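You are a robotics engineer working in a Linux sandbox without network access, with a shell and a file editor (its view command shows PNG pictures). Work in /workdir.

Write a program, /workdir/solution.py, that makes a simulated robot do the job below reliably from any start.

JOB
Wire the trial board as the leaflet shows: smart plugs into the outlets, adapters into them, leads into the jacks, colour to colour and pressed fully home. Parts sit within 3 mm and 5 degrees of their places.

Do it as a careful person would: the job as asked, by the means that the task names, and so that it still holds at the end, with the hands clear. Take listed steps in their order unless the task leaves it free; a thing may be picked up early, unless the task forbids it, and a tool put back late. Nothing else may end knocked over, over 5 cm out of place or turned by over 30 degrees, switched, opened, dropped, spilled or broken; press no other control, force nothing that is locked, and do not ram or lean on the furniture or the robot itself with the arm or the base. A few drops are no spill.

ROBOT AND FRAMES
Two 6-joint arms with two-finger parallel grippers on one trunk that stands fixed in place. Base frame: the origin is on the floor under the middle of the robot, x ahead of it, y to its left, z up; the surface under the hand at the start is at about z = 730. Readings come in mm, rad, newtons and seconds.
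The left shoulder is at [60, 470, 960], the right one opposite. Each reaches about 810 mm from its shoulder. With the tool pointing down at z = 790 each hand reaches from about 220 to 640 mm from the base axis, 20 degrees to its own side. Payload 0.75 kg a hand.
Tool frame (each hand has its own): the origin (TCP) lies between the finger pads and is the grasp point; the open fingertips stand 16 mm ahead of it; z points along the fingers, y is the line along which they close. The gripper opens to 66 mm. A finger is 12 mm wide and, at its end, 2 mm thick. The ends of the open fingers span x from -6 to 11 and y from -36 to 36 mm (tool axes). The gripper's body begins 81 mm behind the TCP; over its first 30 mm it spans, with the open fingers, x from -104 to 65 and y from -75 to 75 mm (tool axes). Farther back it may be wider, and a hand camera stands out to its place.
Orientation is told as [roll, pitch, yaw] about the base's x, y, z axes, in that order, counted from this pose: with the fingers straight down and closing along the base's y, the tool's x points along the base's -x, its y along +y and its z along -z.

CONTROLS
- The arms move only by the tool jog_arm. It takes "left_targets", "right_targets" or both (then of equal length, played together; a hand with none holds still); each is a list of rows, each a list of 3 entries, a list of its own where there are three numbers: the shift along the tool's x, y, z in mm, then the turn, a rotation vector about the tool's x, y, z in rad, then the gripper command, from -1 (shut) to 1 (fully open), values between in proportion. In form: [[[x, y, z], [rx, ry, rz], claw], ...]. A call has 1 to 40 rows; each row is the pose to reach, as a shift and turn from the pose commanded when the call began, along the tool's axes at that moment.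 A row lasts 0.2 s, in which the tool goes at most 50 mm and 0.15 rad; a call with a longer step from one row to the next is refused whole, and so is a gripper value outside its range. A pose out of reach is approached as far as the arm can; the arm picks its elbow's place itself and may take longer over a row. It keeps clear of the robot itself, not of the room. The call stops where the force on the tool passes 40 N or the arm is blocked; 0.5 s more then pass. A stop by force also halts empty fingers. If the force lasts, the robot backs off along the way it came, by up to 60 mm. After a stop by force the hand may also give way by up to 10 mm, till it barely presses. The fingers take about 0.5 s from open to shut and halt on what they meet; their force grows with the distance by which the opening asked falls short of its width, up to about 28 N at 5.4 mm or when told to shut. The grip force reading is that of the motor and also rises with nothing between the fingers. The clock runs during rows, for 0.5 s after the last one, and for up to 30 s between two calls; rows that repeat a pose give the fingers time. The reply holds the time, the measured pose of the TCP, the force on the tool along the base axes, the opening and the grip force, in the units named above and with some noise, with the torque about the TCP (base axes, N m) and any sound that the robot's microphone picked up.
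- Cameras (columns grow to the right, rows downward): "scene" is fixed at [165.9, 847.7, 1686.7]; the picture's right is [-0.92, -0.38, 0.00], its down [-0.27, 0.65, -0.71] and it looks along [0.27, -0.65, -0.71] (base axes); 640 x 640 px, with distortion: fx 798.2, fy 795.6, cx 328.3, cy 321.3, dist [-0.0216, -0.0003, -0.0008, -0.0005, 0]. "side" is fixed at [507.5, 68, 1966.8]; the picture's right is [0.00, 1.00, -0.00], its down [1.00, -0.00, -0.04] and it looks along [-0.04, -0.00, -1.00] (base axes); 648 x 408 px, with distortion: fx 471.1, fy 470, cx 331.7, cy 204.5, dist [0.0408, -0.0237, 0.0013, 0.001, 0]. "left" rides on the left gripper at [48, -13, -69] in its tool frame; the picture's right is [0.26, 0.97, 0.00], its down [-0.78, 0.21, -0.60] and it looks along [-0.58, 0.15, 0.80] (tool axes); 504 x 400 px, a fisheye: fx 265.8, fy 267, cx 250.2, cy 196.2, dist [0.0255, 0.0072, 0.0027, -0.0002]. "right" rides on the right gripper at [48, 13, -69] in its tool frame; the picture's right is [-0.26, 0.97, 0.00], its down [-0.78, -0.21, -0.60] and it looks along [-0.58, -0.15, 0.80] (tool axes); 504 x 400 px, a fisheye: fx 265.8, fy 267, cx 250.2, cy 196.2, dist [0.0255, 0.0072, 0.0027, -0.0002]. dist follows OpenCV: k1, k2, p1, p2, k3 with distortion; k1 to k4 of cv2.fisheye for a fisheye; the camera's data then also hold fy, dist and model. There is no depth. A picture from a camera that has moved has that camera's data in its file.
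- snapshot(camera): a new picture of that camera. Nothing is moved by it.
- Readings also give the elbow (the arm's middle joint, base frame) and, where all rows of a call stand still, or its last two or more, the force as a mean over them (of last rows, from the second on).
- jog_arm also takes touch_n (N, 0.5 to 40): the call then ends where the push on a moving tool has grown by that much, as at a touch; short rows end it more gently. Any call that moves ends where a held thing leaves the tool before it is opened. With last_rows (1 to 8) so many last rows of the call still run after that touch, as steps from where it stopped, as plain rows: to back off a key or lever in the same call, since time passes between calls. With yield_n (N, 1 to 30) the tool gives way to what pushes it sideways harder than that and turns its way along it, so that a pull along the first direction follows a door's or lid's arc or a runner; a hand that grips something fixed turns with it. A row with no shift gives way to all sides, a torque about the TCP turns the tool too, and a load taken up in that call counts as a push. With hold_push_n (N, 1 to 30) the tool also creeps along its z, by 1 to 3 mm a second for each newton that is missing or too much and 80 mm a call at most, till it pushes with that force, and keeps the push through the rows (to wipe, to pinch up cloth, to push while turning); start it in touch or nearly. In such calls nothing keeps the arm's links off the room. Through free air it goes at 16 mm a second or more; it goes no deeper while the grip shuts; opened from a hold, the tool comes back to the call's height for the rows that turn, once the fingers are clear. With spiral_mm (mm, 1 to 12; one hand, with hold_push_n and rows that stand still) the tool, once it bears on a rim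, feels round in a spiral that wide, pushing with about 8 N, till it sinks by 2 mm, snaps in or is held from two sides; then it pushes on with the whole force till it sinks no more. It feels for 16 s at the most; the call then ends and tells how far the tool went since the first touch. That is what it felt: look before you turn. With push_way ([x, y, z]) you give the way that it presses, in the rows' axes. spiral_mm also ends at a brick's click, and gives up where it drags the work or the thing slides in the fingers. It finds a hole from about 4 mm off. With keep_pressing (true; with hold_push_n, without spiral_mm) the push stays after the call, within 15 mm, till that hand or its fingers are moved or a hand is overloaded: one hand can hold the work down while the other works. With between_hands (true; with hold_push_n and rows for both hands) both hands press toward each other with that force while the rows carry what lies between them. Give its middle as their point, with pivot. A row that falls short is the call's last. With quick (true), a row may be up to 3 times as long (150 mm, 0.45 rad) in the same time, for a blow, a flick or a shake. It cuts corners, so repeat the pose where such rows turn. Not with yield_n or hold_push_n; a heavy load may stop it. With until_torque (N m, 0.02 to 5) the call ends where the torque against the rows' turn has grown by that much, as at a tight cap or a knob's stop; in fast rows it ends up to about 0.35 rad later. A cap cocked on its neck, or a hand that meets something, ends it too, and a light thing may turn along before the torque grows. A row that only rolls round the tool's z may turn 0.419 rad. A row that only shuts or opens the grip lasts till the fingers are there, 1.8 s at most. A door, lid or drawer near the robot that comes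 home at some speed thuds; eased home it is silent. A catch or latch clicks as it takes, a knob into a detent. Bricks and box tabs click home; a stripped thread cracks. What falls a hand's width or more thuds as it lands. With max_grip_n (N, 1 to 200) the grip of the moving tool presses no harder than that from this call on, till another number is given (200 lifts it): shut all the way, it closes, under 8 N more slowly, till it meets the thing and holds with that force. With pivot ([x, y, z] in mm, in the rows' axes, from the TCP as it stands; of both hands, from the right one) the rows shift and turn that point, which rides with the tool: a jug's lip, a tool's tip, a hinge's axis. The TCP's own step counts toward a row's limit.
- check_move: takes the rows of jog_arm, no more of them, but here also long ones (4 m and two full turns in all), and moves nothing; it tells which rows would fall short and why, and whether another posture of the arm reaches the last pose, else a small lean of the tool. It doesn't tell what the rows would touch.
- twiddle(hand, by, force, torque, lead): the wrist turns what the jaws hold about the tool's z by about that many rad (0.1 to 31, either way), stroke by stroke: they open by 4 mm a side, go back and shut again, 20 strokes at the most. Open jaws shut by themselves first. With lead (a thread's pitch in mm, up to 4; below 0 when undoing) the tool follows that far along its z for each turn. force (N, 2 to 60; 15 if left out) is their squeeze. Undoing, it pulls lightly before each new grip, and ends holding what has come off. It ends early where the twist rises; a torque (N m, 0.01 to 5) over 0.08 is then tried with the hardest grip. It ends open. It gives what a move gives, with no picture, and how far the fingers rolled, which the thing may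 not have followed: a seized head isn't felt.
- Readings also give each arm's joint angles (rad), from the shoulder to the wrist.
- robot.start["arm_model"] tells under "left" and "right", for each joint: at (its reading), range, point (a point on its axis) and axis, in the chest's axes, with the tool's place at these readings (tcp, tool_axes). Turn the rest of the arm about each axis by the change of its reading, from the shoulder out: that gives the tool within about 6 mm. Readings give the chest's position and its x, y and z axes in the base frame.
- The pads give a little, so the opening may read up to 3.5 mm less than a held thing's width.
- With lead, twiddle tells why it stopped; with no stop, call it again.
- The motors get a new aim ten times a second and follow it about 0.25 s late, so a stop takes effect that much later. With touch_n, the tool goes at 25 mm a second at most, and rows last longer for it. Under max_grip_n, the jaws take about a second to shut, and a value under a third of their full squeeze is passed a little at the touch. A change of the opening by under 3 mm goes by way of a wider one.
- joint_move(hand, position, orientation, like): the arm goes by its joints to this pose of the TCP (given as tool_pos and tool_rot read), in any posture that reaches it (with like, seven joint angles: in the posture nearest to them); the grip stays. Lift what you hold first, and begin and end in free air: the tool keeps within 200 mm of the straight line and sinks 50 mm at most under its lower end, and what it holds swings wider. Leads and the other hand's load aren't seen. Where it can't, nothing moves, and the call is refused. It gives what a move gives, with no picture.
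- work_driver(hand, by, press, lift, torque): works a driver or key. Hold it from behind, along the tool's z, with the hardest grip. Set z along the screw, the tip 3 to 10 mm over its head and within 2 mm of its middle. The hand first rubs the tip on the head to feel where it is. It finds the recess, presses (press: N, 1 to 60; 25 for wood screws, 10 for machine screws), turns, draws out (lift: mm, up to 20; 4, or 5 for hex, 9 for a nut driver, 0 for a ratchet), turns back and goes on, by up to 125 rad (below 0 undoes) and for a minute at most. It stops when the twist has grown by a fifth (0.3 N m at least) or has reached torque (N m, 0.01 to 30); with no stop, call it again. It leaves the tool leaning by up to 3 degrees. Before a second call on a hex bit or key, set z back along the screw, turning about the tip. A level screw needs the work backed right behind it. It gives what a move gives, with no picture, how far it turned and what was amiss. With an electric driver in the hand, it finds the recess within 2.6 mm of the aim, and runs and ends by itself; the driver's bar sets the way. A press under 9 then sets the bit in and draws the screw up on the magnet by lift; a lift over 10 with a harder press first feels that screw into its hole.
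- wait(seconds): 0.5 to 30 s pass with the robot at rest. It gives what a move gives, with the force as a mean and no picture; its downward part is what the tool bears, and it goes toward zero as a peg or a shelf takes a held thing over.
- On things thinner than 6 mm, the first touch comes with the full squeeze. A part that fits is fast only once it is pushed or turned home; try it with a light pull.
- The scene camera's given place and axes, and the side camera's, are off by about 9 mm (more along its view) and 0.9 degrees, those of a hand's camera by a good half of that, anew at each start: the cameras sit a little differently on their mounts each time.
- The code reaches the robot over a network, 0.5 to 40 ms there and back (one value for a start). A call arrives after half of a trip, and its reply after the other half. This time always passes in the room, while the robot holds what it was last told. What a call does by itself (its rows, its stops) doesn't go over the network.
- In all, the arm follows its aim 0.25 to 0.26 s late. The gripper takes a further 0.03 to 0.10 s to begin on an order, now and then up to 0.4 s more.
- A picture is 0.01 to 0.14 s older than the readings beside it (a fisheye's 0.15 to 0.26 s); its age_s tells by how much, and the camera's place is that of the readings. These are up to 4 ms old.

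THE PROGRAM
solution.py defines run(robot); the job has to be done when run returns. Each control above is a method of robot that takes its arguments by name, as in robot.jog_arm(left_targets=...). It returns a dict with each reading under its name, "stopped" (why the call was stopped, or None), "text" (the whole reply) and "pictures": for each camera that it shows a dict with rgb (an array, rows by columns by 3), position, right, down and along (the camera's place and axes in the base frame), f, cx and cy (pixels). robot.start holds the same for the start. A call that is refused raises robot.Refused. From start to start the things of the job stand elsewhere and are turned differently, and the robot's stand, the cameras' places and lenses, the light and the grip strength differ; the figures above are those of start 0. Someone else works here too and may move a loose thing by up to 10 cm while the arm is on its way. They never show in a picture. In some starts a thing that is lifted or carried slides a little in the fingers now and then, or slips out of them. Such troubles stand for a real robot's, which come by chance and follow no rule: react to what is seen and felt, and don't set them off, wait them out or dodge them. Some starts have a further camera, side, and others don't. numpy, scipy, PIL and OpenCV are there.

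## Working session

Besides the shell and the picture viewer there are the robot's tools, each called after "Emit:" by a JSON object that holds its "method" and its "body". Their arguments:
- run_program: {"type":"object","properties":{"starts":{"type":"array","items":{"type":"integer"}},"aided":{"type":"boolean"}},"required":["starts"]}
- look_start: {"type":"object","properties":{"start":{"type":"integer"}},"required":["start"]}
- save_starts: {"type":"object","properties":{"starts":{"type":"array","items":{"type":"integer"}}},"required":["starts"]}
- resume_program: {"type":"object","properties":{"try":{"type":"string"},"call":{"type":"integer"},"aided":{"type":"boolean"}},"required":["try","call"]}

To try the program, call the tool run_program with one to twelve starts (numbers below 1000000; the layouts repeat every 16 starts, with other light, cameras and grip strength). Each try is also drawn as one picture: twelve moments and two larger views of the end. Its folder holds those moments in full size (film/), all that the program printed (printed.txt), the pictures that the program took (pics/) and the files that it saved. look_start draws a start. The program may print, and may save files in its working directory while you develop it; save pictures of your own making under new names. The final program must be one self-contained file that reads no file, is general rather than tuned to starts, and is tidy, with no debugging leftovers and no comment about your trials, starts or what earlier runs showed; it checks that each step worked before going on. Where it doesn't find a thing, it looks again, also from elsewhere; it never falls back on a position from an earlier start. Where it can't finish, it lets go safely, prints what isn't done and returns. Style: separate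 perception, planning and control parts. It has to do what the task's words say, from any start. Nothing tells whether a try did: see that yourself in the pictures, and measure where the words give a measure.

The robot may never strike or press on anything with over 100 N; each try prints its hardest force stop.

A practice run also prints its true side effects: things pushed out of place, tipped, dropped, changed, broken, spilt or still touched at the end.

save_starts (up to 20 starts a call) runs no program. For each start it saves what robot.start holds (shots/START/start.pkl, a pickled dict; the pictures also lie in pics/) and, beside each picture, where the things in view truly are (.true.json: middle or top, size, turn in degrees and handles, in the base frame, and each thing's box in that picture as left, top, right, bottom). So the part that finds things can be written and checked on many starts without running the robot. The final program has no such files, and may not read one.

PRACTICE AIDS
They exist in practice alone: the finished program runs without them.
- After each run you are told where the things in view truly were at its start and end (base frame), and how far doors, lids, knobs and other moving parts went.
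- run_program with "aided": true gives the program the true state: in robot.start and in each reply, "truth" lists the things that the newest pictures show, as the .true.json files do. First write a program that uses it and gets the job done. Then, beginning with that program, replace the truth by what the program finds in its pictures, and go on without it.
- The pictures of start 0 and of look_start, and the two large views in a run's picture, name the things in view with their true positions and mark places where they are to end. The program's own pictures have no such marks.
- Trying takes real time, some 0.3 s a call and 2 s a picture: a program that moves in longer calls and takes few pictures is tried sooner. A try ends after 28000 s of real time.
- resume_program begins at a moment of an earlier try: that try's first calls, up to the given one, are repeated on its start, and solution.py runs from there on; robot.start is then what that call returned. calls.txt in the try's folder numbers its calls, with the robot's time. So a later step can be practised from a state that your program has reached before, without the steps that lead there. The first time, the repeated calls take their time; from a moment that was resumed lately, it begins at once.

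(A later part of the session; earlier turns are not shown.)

View /workdir/runs/002_start9/pics/000_scene.png

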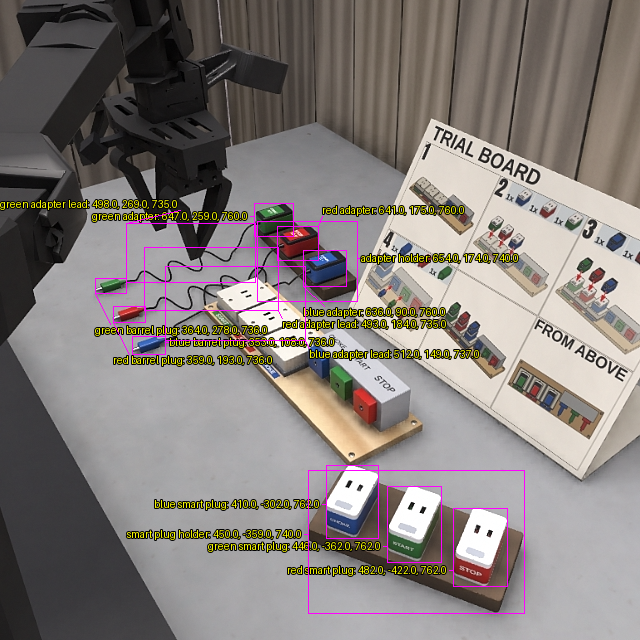

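```bash
mkdir -p /workdir/dev && cd /workdir && cat > dev/xbase.py <<'EOF'
import pickle, time, os
import numpy as np
from scipy.spatial.transform import Rotation as Ro
R0=np.diag([-1.,1,-1])
def pose(R,p):
    T=np.eye(4);T[:3,:3]=R;T[:3,3]=p;return T
def toolT(p,pitch=0,yaw=0,roll=0,spin=0):
    # pitch>0: fingers point forward
    R=Ro.from_euler('z',yaw,degrees=True)*Ro.from_euler('y',-pitch,degrees=True)*Ro.from_euler('x',roll,degrees=True)*Ro.from_euler('z',spin,degrees=True)
    return pose(R.as_matrix()@R0,p)
class X:
    def __init__(s,robot):
        s.r=robot;s.last=robot.start;s.log=[];s.claw={'left':1.,'right':1.}
        s.cmd={h:s.read(h) for h in('left','right')}
    def read(s,h):
        return pose(Ro.from_euler('xyz',s.last[h+'_tool_rot']).as_matrix()@R0,s.last[h+'_tool_pos'])
    def call(s,name,tag='',**kw):
        t=time.time()
        r=getattr(s.r,name)(**kw)
        if 'left_tool_pos' in r: s.last=r
        s.log.append(dict(name=name,tag=tag,kw=kw,reply=dict(r),cmd={h:s.cmd[h].copy() for h in s.cmd},real=time.time()-t))
        return r
    def rows(s,h,T,step=30,hold=0,claw=None):
        if claw is not None: s.claw[h]=claw
        D=np.linalg.inv(s.cmd[h])@T
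        rv=Ro.from_matrix(D[:3,:3]).as_rotvec();d=D[:3,3]
        n=int(max(1,np.ceil(np.linalg.norm(d)/step),np.ceil(np.linalg.norm(rv)/0.12)))
        return [[list(map(float,d*min(k,n)/n)),list(map(float,rv*min(k,n)/n)),float(s.claw[h])] for k in range(1,n+1+hold)]
    def go(s,h,T,step=30,hold=1,claw=None,tag='',**kw):
        rows=s.rows(h,T,step,hold,claw)
        s.cmd[h]=T.copy()
        r=s.call('jog_arm',tag=tag,**{h+'_targets':rows},**kw)
        E=s.read(h)
        print(tag,h,'t',r['t'],'cmd',np.round(T[:3,3],1),'err',np.round(E[:3,3]-T[:3,3],1),np.round(np.degrees(Ro.from_matrix(E[:3,:3]@T[:3,:3].T).as_rotvec()),1),'F',r[h+'_force'],'gap',r[h+'_finger_gap'],r['stopped'],list(r.get('pictures',{})))
        return r
    def snap(s,c,tag=''):
        return s.call('snapshot',tag=tag,camera=c)
    def save(s,name='log.pkl'):
        pickle.dump(dict(start=dict(s.r.start),log=s.log),open(name,'wb'))
EOF
cat > dev/e1.py <<'EOF'
def run(robot):
    print(os.getcwd(), os.listdir('.'))
    x=X(robot)
    try:
        h='right'
        r=x.go(h,toolT([380,-120,900]),tag='b0');print(r['text']);r=x.snap(h,'b0');print(r['text'],r.keys())
        for i,(p,pi,ya) in enumerate([([470,-130,830],0,0),([450,-130,790],20,0),([480,-30,830],20,0),([450,20,810],35,20),([480,-60,850],10,50),([520,-150,860],-10,90),([440,-220,820],20,40)]):
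            x.go(h,toolT(p,pi,ya),tag=f'b{i+1}');x.snap(h,f'b{i+1}')
        x.go(h,toolT([500,-280,880],20,-17))
        for i,(p,pi,ya) in enumerate([([590,-280,840],20,-17),([600,-280,810],40,-17),([600,-330,830],20,20)]):
            x.go(h,toolT(p,pi,ya),tag=f's{i}');x.snap(h,f's{i}')
        x.go(h,toolT([330,-330,900],-20,0))
        for c in (1,.5,0,-.5,-1):
            x.go(h,toolT([330,-330,900],-20,0),claw=c,hold=4);x.snap(h,f'f{c}')
        h='left'
        x.go(h,toolT([380,300,950],0,0))
        for i,(p,pi,ya) in enumerate([([360,300,800],0,-12),([361,299,770],0,-90),([560,250,850],20,-12),([600,245,810],40,-12),([620,240,830],15,-40),([480,100,840],10,0),([480,50,830],20,-40)]):
            x.go(h,toolT(p,pi,ya),tag=f'l{i}');x.snap(h,f'l{i}')
            if i==3: x.snap('scene','l3')
        x.snap('scene','end')
    finally:
        x.save()
EOF
cat dev/xbase.py dev/e1.py > solution.py
```

```text
(no output)
```

Emit:
{"method": "run_program", "body": {"starts": [0], "aided": true}}

```text
start 0: the program ran to its end; ended at 53 s after 51 calls; force stops 0; side effects: none; picture: runs/003_start0/film.png
truly, at the start (base frame, mm): green smart plug middle [631.0, -290.0, 762.0], turned -107.0 degrees; red smart plug middle [611.0, -357.0, 762.0], turned -107.0 degrees; blue smart plug middle [651.0, -223.0, 762.0], turned -107.0 degrees; green adapter middle [656.0, 321.0, 760.0], turned -102.0 degrees; red adapter middle [637.0, 238.0, 760.0], turned -102.0 degrees; blue adapter middle [619.0, 155.0, 760.0], turned -102.0 degrees; green barrel plug middle [379.0, 382.0, 736.0], turned -102.0 degrees; red barrel plug middle [361.0, 299.0, 736.0], turned -102.0 degrees; blue barrel plug middle [343.0, 216.0, 736.0], turned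 -102.0 degrees; blue adapter lead middle [474.0, 187.0, 735.0]
truly, at the end (base frame, mm): green smart plug middle [634.0, -294.0, 762.0], turned -105.0 degrees; red smart plug middle [617.0, -363.0, 762.0], turned -97.0 degrees; blue smart plug middle [652.0, -226.0, 762.0], turned -105.0 degrees; green adapter middle [656.0, 321.0, 760.0], turned -102.0 degrees; red adapter middle [637.0, 238.0, 760.0], turned -102.0 degrees; blue adapter middle [619.0, 155.0, 760.0], turned -102.0 degrees; green barrel plug middle [379.0, 382.0, 736.0], turned -102.0 degrees; red barrel plug middle [361.0, 299.0, 736.0], turned -102.0 degrees; blue barrel plug middle [343.0, 216.0, 736.0], turned -102.0 degrees; blue adapter lead middle [474.0, 187.0, 735.0]; red adapter lead middle [492.0, 270.0, 735.0]; adapter holder middle [650.0, 236.0, 740.0], turned -102.0 degrees; green adapter lead middle [510.0, 353.0, 735.0]; smart plug holder middle [639.0, -295.0, 740.0], turned -105.0 degrees; leaflet middle [841.0, -102.0, 863.0], turned -92.0 degrees
 -0.2 -0.4] F [-9.7, -13.3, 0.7] gap 66.1 None []
b4 right t 8.0 cmd [450.  20. 810.] err [ -0.6  -4.1 -19.8] [-1.8  0.8 -0.3] F [10.7, 18.3, -7.0] gap 66.1 None []
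b5 right t 9.9 cmd [480. -60. 850.] err [-1.8 -0.3 -4. ] [-0.2  0.5  0. ] F [-10.5, -10.1, -2.3] gap 66.1 None []
b6 right t 12.1 cmd [ 520. -150.  860.] err [-1.1  2.3  4.1] [ 0.8 -0.  -0.1] F [-20.2, -15.8, -1.9] gap 66.1 None []
b7 right t 14.6 cmd [ 440. -220.  820.] err [-3.   0.9 -9.7] [-0.3  1.3  0.6] F [10.9, 7.2, -5.4] gap 66.1 None []
 right t 17.1 cmd [ 500. -280.  880.] err [-2.9  2.  -3.3] [0.5 0.6 0.3] F [-7.2, -4.1, -2.7] gap 66.1 None []
s0 right t 18.6 cmd [ 590. -280.  840.] err [-1.3  2.6  3. ] [ 0.7 -0.  -0.1] F [-14.1, -6.2, 1.0] gap 66.1 None []
s1 right t 20.0 cmd [ 600. -280.  810.] err [3.  1.8 7.1] [ 0.8 -0.4 -0.2] F [2.2, 0.5, 3.9] gap 66.1 None []
s2 right t 22.1 cmd [ 600. -330.  830.] err [ -6.    2.8 -12.7] [0.3 1.4 0. ] F [-5.2, -1.6, -4.6] gap 66.1 None []
 right t 24.8 cmd [ 330. -330.  900.] err [ 1.2  1.4 -4.5] [0.6 0.4 0.2] F [10.6, 4.6, -4.4] gap 66.1 None []
 right t 26.3 cmd [ 330. -330.  900.] err [ 0.7  1.4 -4.4] [0.5 0.5 0.2] F [11.3, 4.4, -3.3] gap 66.1 None []
 right t 28.1 cmd [ 330. -330.  900.] err [ 0.3  1.2 -4.3] [0.5 0.5 0.2] F [8.6, 2.9, -4.0] gap 49.9 None []
 right t 29.8 cmd [ 330. -330.  900.] err [-0.2  1.3 -4.2] [0.6 0.6 0.2] F [9.8, 3.2, -3.7] gap 33.0 None []
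 right t 31.5 cmd [ 330. -330.  900.] err [-0.7  1.4 -4. ] [0.5 0.6 0.2] F [5.4, 1.7, -4.1] gap 17.3 None []
 right t 33.2 cmd [ 330. -330.  900.] err [-1.   1.4 -3.8] [ 0.4  0.7 -0. ] F [6.5, 3.0, -3.6] gap 0.2 None []
 left t 37.0 cmd [380. 300. 950.] err [-2.3  3.9 -3.5] [ 1.1  0.1 -0. ] F [-10.2, 5.8, -2.8] gap 65.7 None []
l0 left t 38.9 cmd [360. 300. 800.] err [5.3 3.7 1.9] [ 0.8 -0.7  0.4] F [4.4, -1.8, 4.7] gap 65.7 None []
l1 left t 42.0 cmd [361. 299. 770.] err [2.2 3.5 0.7] [ 0.8 -0.3  0.2] F [0.8, -1.2, 5.0] gap 65.7 None []
l2 left t 45.2 cmd [560. 250. 850.] err [-1.2  5.6 -4.2] [ 1.1  0.1 -0. ] F [-14.9, 7.7, 0.8] gap 65.7 None []
l3 left t 46.5 cmd [600. 245. 810.] err [3.1 3.8 0.9] [ 0.8 -0.3  0.3] F [2.8, -0.8, 3.5] gap 65.7 None []
l4 left t 48.5 cmd [620. 240. 830.] err [-1.7  3.9 -5. ] [ 1.3  0.4 -0.1] F [-23.1, 7.9, 0.1] gap 65.7 None []
l5 left t 50.6 cmd [480. 100. 840.] err [ -3.8   9.3 -24.7] [2.7 1.5 0. ] F [-5.7, 6.4, -5.4] gap 65.7 None []
l6 left t 52.5 cmd [480.  50. 830.] err [  0.6   7.9 -21.9] [2.3 0.7 0.5] F [11.9, -11.6, -1.9] gap 65.7 None []
```

```bash
cd /workdir/runs/003_start0; ls . film pics | head -120 | tr '\n' ' '; head -40 printed.txt | cut -c1-400; head -5 calls.txt | cut -c1-200
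```

```text
.: calls.txt film film.png log.pkl pics printed.txt solution.py  film: 00_0s.png 01_6s.png 02_12s.png 03_17s.png 04_25s.png 05_32s.png 06_37s.png 07_42s.png 08_47s.png 09_53s.png 10_53s.png 11_53s.png  pics: 000_left.json 000_left.png 000_right.json 000_right.png 000_scene.json 000_scene.png 000_side.json 000_side.png 002_right.json 002_right.png 004_right.json 004_right.png 006_right.json 006_right.png 009_right.json 009_right.png 011_right.json 011_right.png 013_right.json 013_right.png 016_right.json 016_right.png 018_right.json 018_right.png 022_right.json 022_right.png 024_right.json 024_right.png 026_right.json 026_right.png 030_right.json 030_right.png 032_right.json 032_right.png 034_right.json 034_right.png 037_right.json 037_right.png 039_right.json 039_right.png 043_left.json 043_left.png 046_left.json 046_left.png 048_left.json 048_left.png 050_left.json 050_left.png 051_scene.json 051_scene.png 053_left.json 053_left.png 055_left.json 055_left.png 058_left.json 058_left.png 059_scene.json 059_scene.png /workdir/runs/003_start0 ['.link', 'solution.py', 'printed.txt', 'pics']
b0 right t 1.8 cmd [ 380. -120.  900.] err [1.2 1.9 6.6] [ 0.6 -0.4  0.1] F [1.7, 1.8, 5.2] gap 66.1 None []
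t: 1.8
left_tool_pos: [302.9, 737.8, 953.8]
left_tool_rot: [-0.024, 0.023, 0.0]
left_force: [0.1, 0.3, 0.5]
left_moment: [-0.12, 0.09, 0.01]
left_finger_gap: 65.7
left_grip_force: 0.0
left_joint angles: [-0.834, 0.087, 0.0, 1.824, 0.0, 1.264, -0.834]
left_elbow: [119.9, 533.7, 1254.9]
right_tool_pos: [381.2, -118.1, 906.6]
right_tool_rot: [0.011, -0.007, 0.002]
right_force: [1.7, 1.8, 5.2]
right_moment: [-0.31, 0.15, 0.01]
right_finger_gap: 66.1
right_grip_force: 0.1
right_joint angles: [0.831, 0.469, 0.0, 1.419, 0.003, 1.241, 0.827]
right_elbow: [186.7, -331.0, 1200.4]
right joints allow a turn about the tool's z of: [2.094, -3.84]
chest position: [0.0, 0.0, 959.9]
chest axes: [[1.0, 0.0, 0.0], [0.0, 1.0, 0.0], [0.0, 0.0, 1.0]]
taken dict_keys(['stopped', 'text', 'taken', 'truth', 'pictures'])
b1 right t 3.3 cmd [ 470. -130.  830.] err [-1.5  1.8  5.1] [ 0.5 -0.1  0.1] F [-14.8, -10.7, 0.4] gap 66.1 None []
b2 right t 4.8 cmd [ 450. -130.  790.] err [ -2.1  -2.9 -12.8] [-1.1  1.5 -0.3] F [10.6, 10.8, -6.6] gap 66.1 None []
b3 right t 6.5 cmd [480. -30. 830.] err [1.9 0.8 5.5] [ 0.3 -0.2 -0.4] F [-9.7, -13.3, 0.7] gap 66.1 None []
b4 right t 8.0 cmd [450.  20. 810.] err [ -0.6  -4.1 -19.8] [-1.8  0.8 -0.3] F [10.7, 18.3, -7.0] gap 66.1 None []
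b5 right t 9.9 cmd [480. -60. 850.] err [-1.8 -0.3 -4. ] [-0.2  0.5  0. ] F [-10.5, -10.1, -2.3] gap 66.1 None []
b6 right t 12.1 cmd [ 520. -150.  860.] err [-1.1  2.3  4.1] [ 0.8 -0.  -0.1] F [-20.2, -15.8, -1.9] gap 66.1 None []
b7 right t 14.6 cmd [ 440. -220.  820.] err [-3.   0.9 -9.7] [-0.3  1.3  0.6] F [10.9, 7.2, -5.4] gap 66.1 None []
 right t 17.1 cmd [ 500. -280.  880.] err [-2.9  2.  -3.3] [0.5 0.6 0.3] F [-7.2, -4.1, -2.7] gap 66.1 None []
s0 right t 18.6 cmd [ 590. -280.  840.] err [-1.3  2.6  3. ] [ 0.7 -0.  -0.1] F [-14.1, -6.2, 1.0] gap 66.1 None []
s1 right t 20.0 cmd [ 600. -280.  810.] err [3.  1.8 7.1] [ 0.8 -0.4 -0.2] F [2.2, 0.5, 3.9] gap 66.1 None []
s2 right t 22.1 cmd [ 600. -330.  830.] err [ -6.    2.8 -12.7] [0.3 1.4 0. ] F [-5.2, -1.6, -4.6] gap 66.1 None []
 right t 24.8 cmd [ 330. -330.  900.] err [ 1.2  1.4 -4.5] [0.6 0.4 0.2] F [10.6, 4.6, -4.4] gap 66.1 None []
 right t 26.3 cmd [ 330. -330.  900.] err [ 0.7  1.4 -4.4] [0.5 0.5 0.2] F [11.3, 4.4, -3.3] gap 66.1 None []
 right t 28.1 cmd [ 330. -330.  900.] err [ 0.3  1.2 -4.3] [0.5 0.5 0.2] F [8.6, 2.9, -4.0] gap 49.9 None []
 right t 29.8 cmd [ 330. -330.  900.] err [-0.2  1.3 -4.2] [0.6 0.6 0.2] F [9.8, 3.2, -3.7] gap 33.0 None []
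 right t 31.5 cmd [ 330. -330.  900.] err [-0.7  1.4 -4. ] [0.5 0.6 0.2] F [5.4, 1.7, -4.1] gap 17.3 None []
 right t 33.2 cmd [ 330. -330.  900.] err [-1.   1.4 -3.8] [ 0.4  0.7 -0. ] F [6.5, 3.0, -3.6] gap 0.2 None []
1 1.8 s jog_arm
2 1.8 s snapshot
3 3.3 s jog_arm
4 3.3 s snapshot
5 4.8 s jog_arm
```

```bash
cd /workdir; cat > dev/mont.py <<'EOF'
import sys,glob
from PIL import Image,ImageDraw
def mont(files,out,cols=4,size=None,crop=None):
    ims=[Image.open(f).convert('RGB') for f in files]
    if crop: ims=[i.crop(crop) for i in ims]
    size=size or ims[0].size
    W=Image.new('RGB',(size[0]*cols,size[1]*((len(ims)+cols-1)//cols)))
    for k,(i,f) in enumerate(zip(ims,files)):
        i=i.resize(size,Image.LANCZOS);ImageDraw.Draw(i).text((20,4),f.split('/')[-1][:-4],fill=(255,255,0))
        W.paste(i,((k%cols)*size[0],(k//cols)*size[1]))
    W.save(out)
if __name__=='__main__':
    mont(sys.argv[3:],sys.argv[1],int(sys.argv[2]))
EOF
P=runs/003_start0/pics; python3 dev/mont.py v/a.png 4 $(ls $P/*right.png | sed -n 2,17p); python3 dev/mont.py v/b.png 4 $(ls $P/*left.png | sed -n 2,17p)
```

```text
(no output)
```

View /workdir/v/a.png

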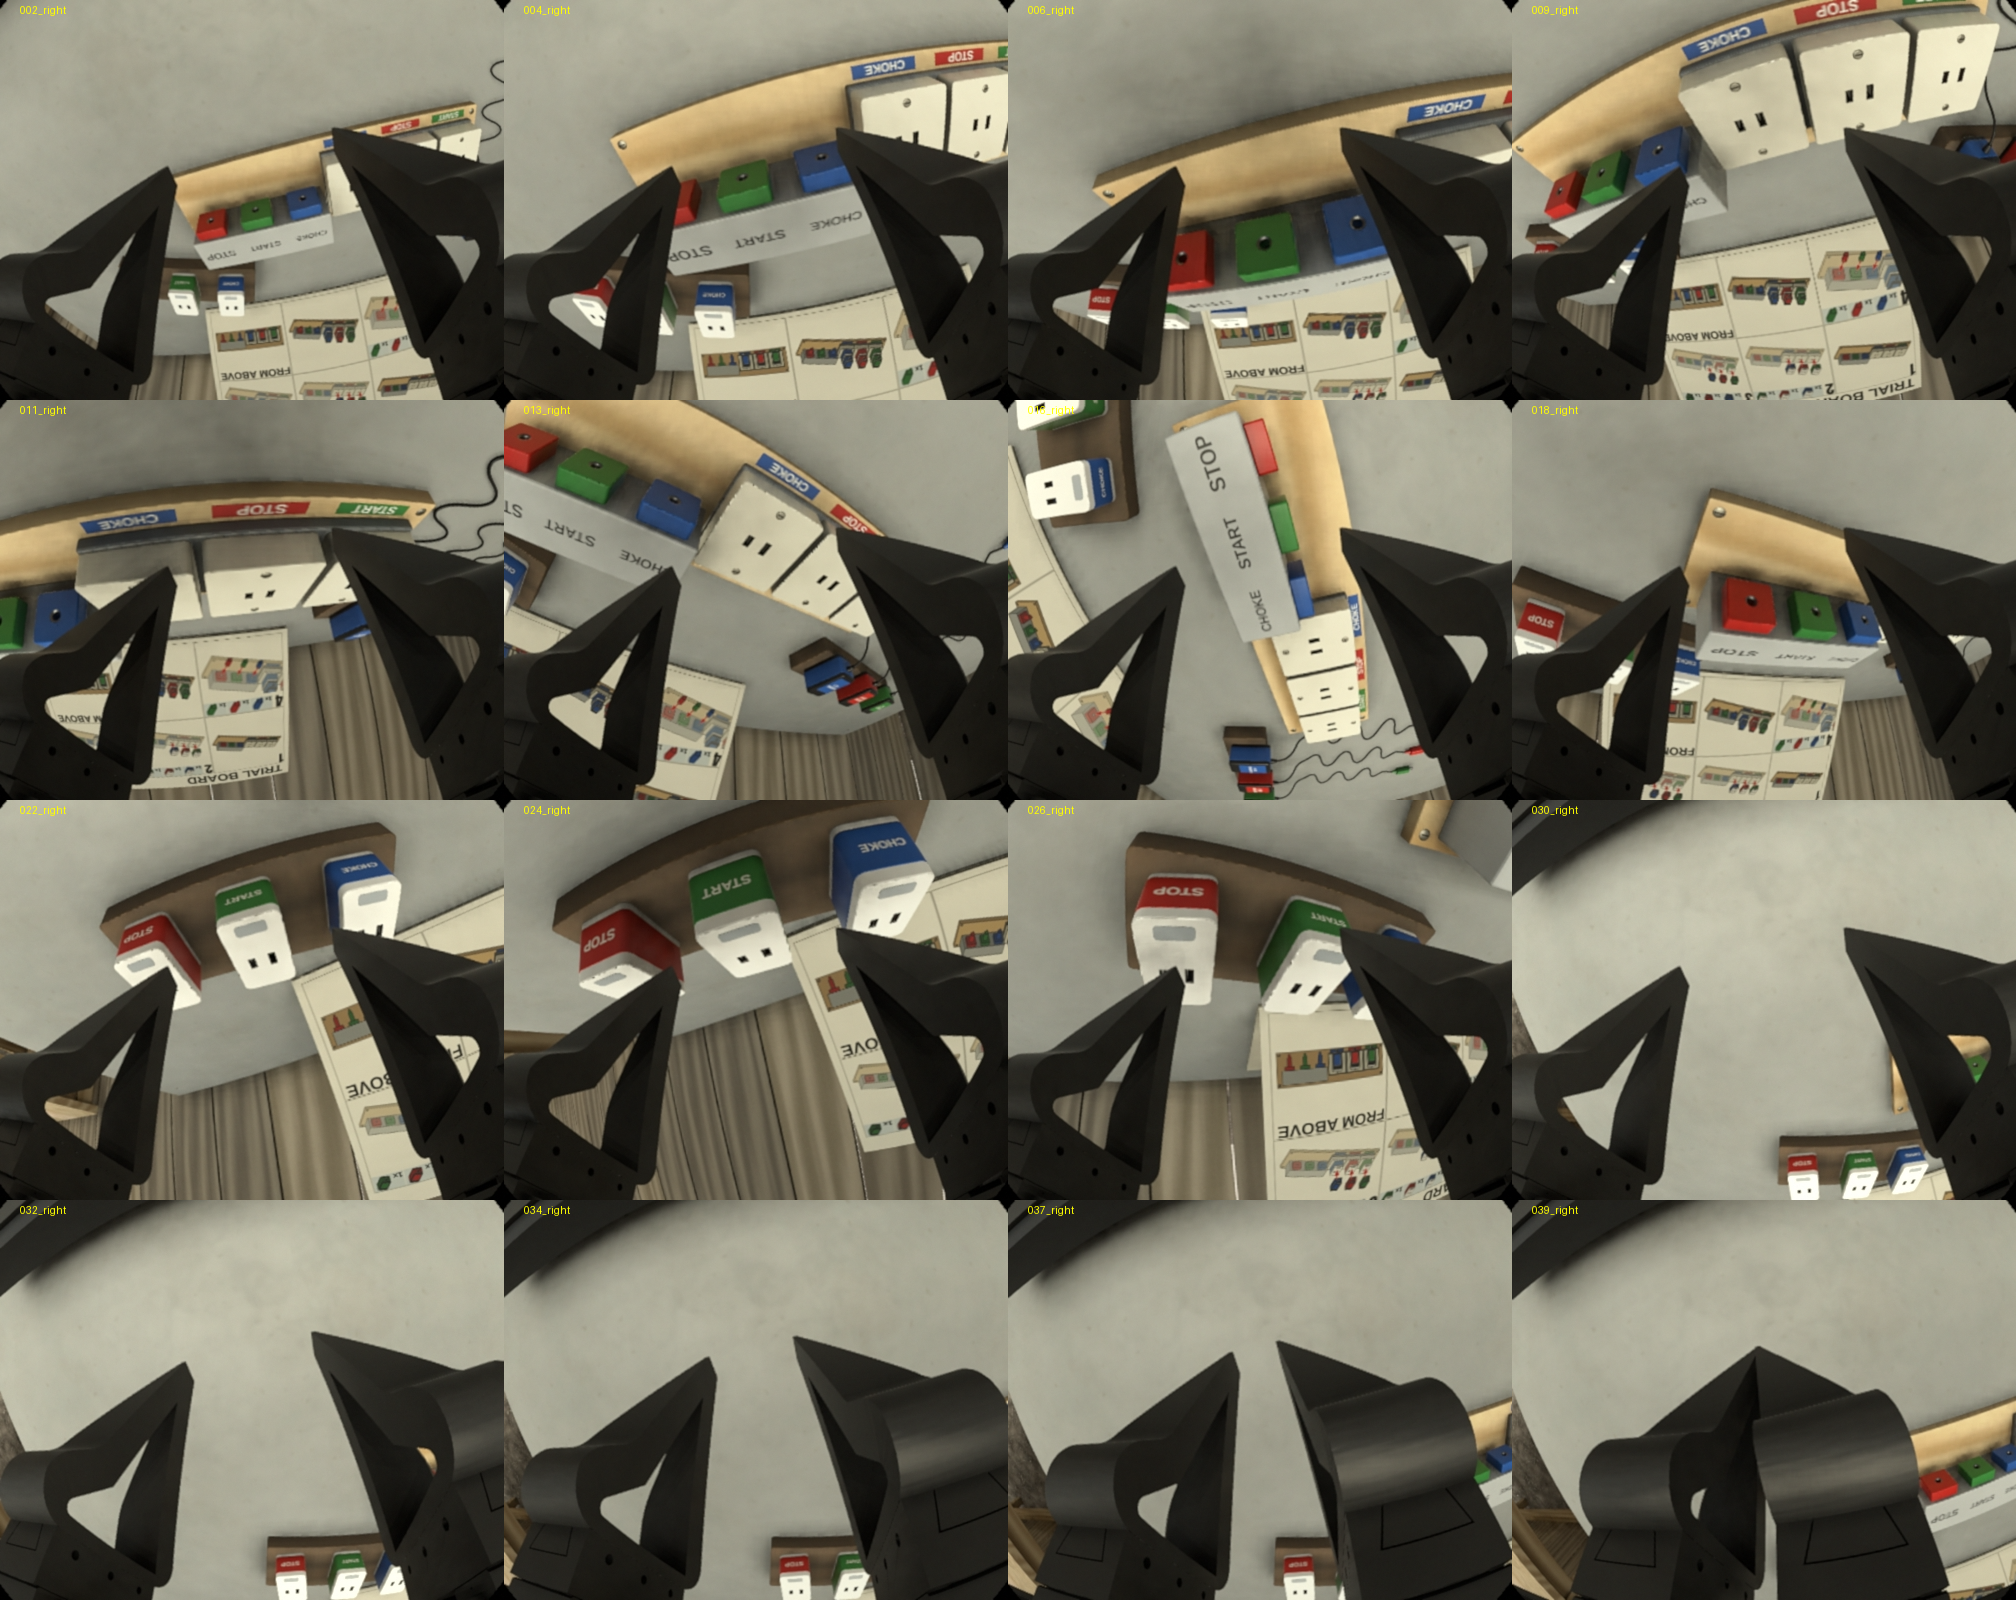

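View /workdir/v/b.png

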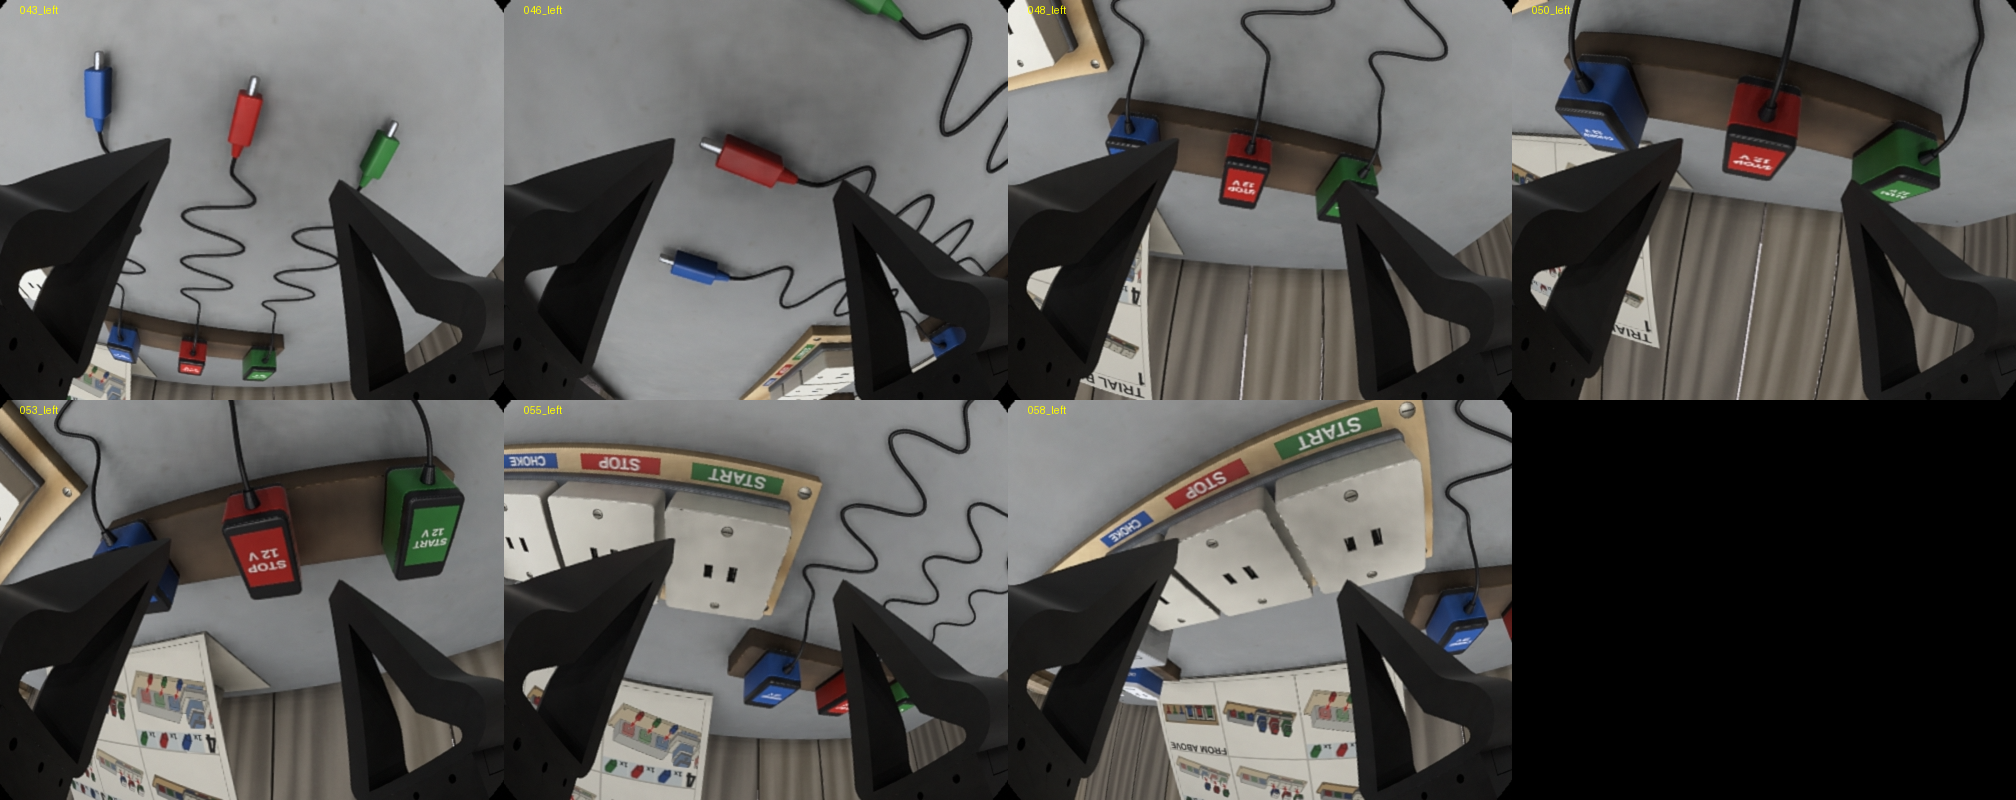

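```bash
cd /workdir; cat > dev/zoom.py <<'EOF'
import cv2,numpy as np
def zoom(f,box,s,grid=20,gain=1.0):
    im=cv2.imread(f) if isinstance(f,str) else f
    x0,y0,x1,y1=box
    z=cv2.resize(im[y0:y1,x0:x1],None,fx=s,fy=s,interpolation=cv2.INTER_CUBIC)
    z=np.clip(z*gain,0,255).astype(np.uint8)
    if grid:
        for x in range((x0//grid+1)*grid,x1,grid):
            X=int((x-x0+.5)*s);cv2.line(z,(X,0),(X,8),(0,255,255));cv2.putText(z,str(x),(X-12,20),0,.4,(0,255,255))
        for y in range((y0//grid+1)*grid,y1,grid):
            Y=int((y-y0+.5)*s);cv2.line(z,(0,Y),(8,Y),(0,255,255));cv2.putText(z,str(y),(10,Y+4),0,.4,(0,255,255))
    return z
def stack(ims,axis=0):
    o=1-axis;m=max(i.shape[o] for i in ims)
    return np.concatenate([np.pad(i,[(0,m-i.shape[0]) if o==0 else (0,2),(0,m-i.shape[1]) if o==1 else (0,2),(0,0)]) for i in ims],axis)
EOF
python3 -c "
from dev.zoom import *
P='runs/003_start0/pics/'
cv2.imwrite('v/a.png',stack([zoom(P+'009_right.png',(0,0,504,250),3),zoom(P+'011_right.png',(0,70,504,260),3),zoom(P+'006_right.png',(0,100,504,330),3)]))
cv2.imwrite('v/b.png',stack([stack([zoom(P+'026_right.png',(110,50,370,230),4),zoom(P+'046_left.png',(180,120,310,200),5)],1),stack([zoom(P+'053_left.png',(200,50,480,210),4,gain=1.5),zoom(P+'043_left.png',(200,65,290,175),6)],1)]))
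"
```

```text
(no output)
```

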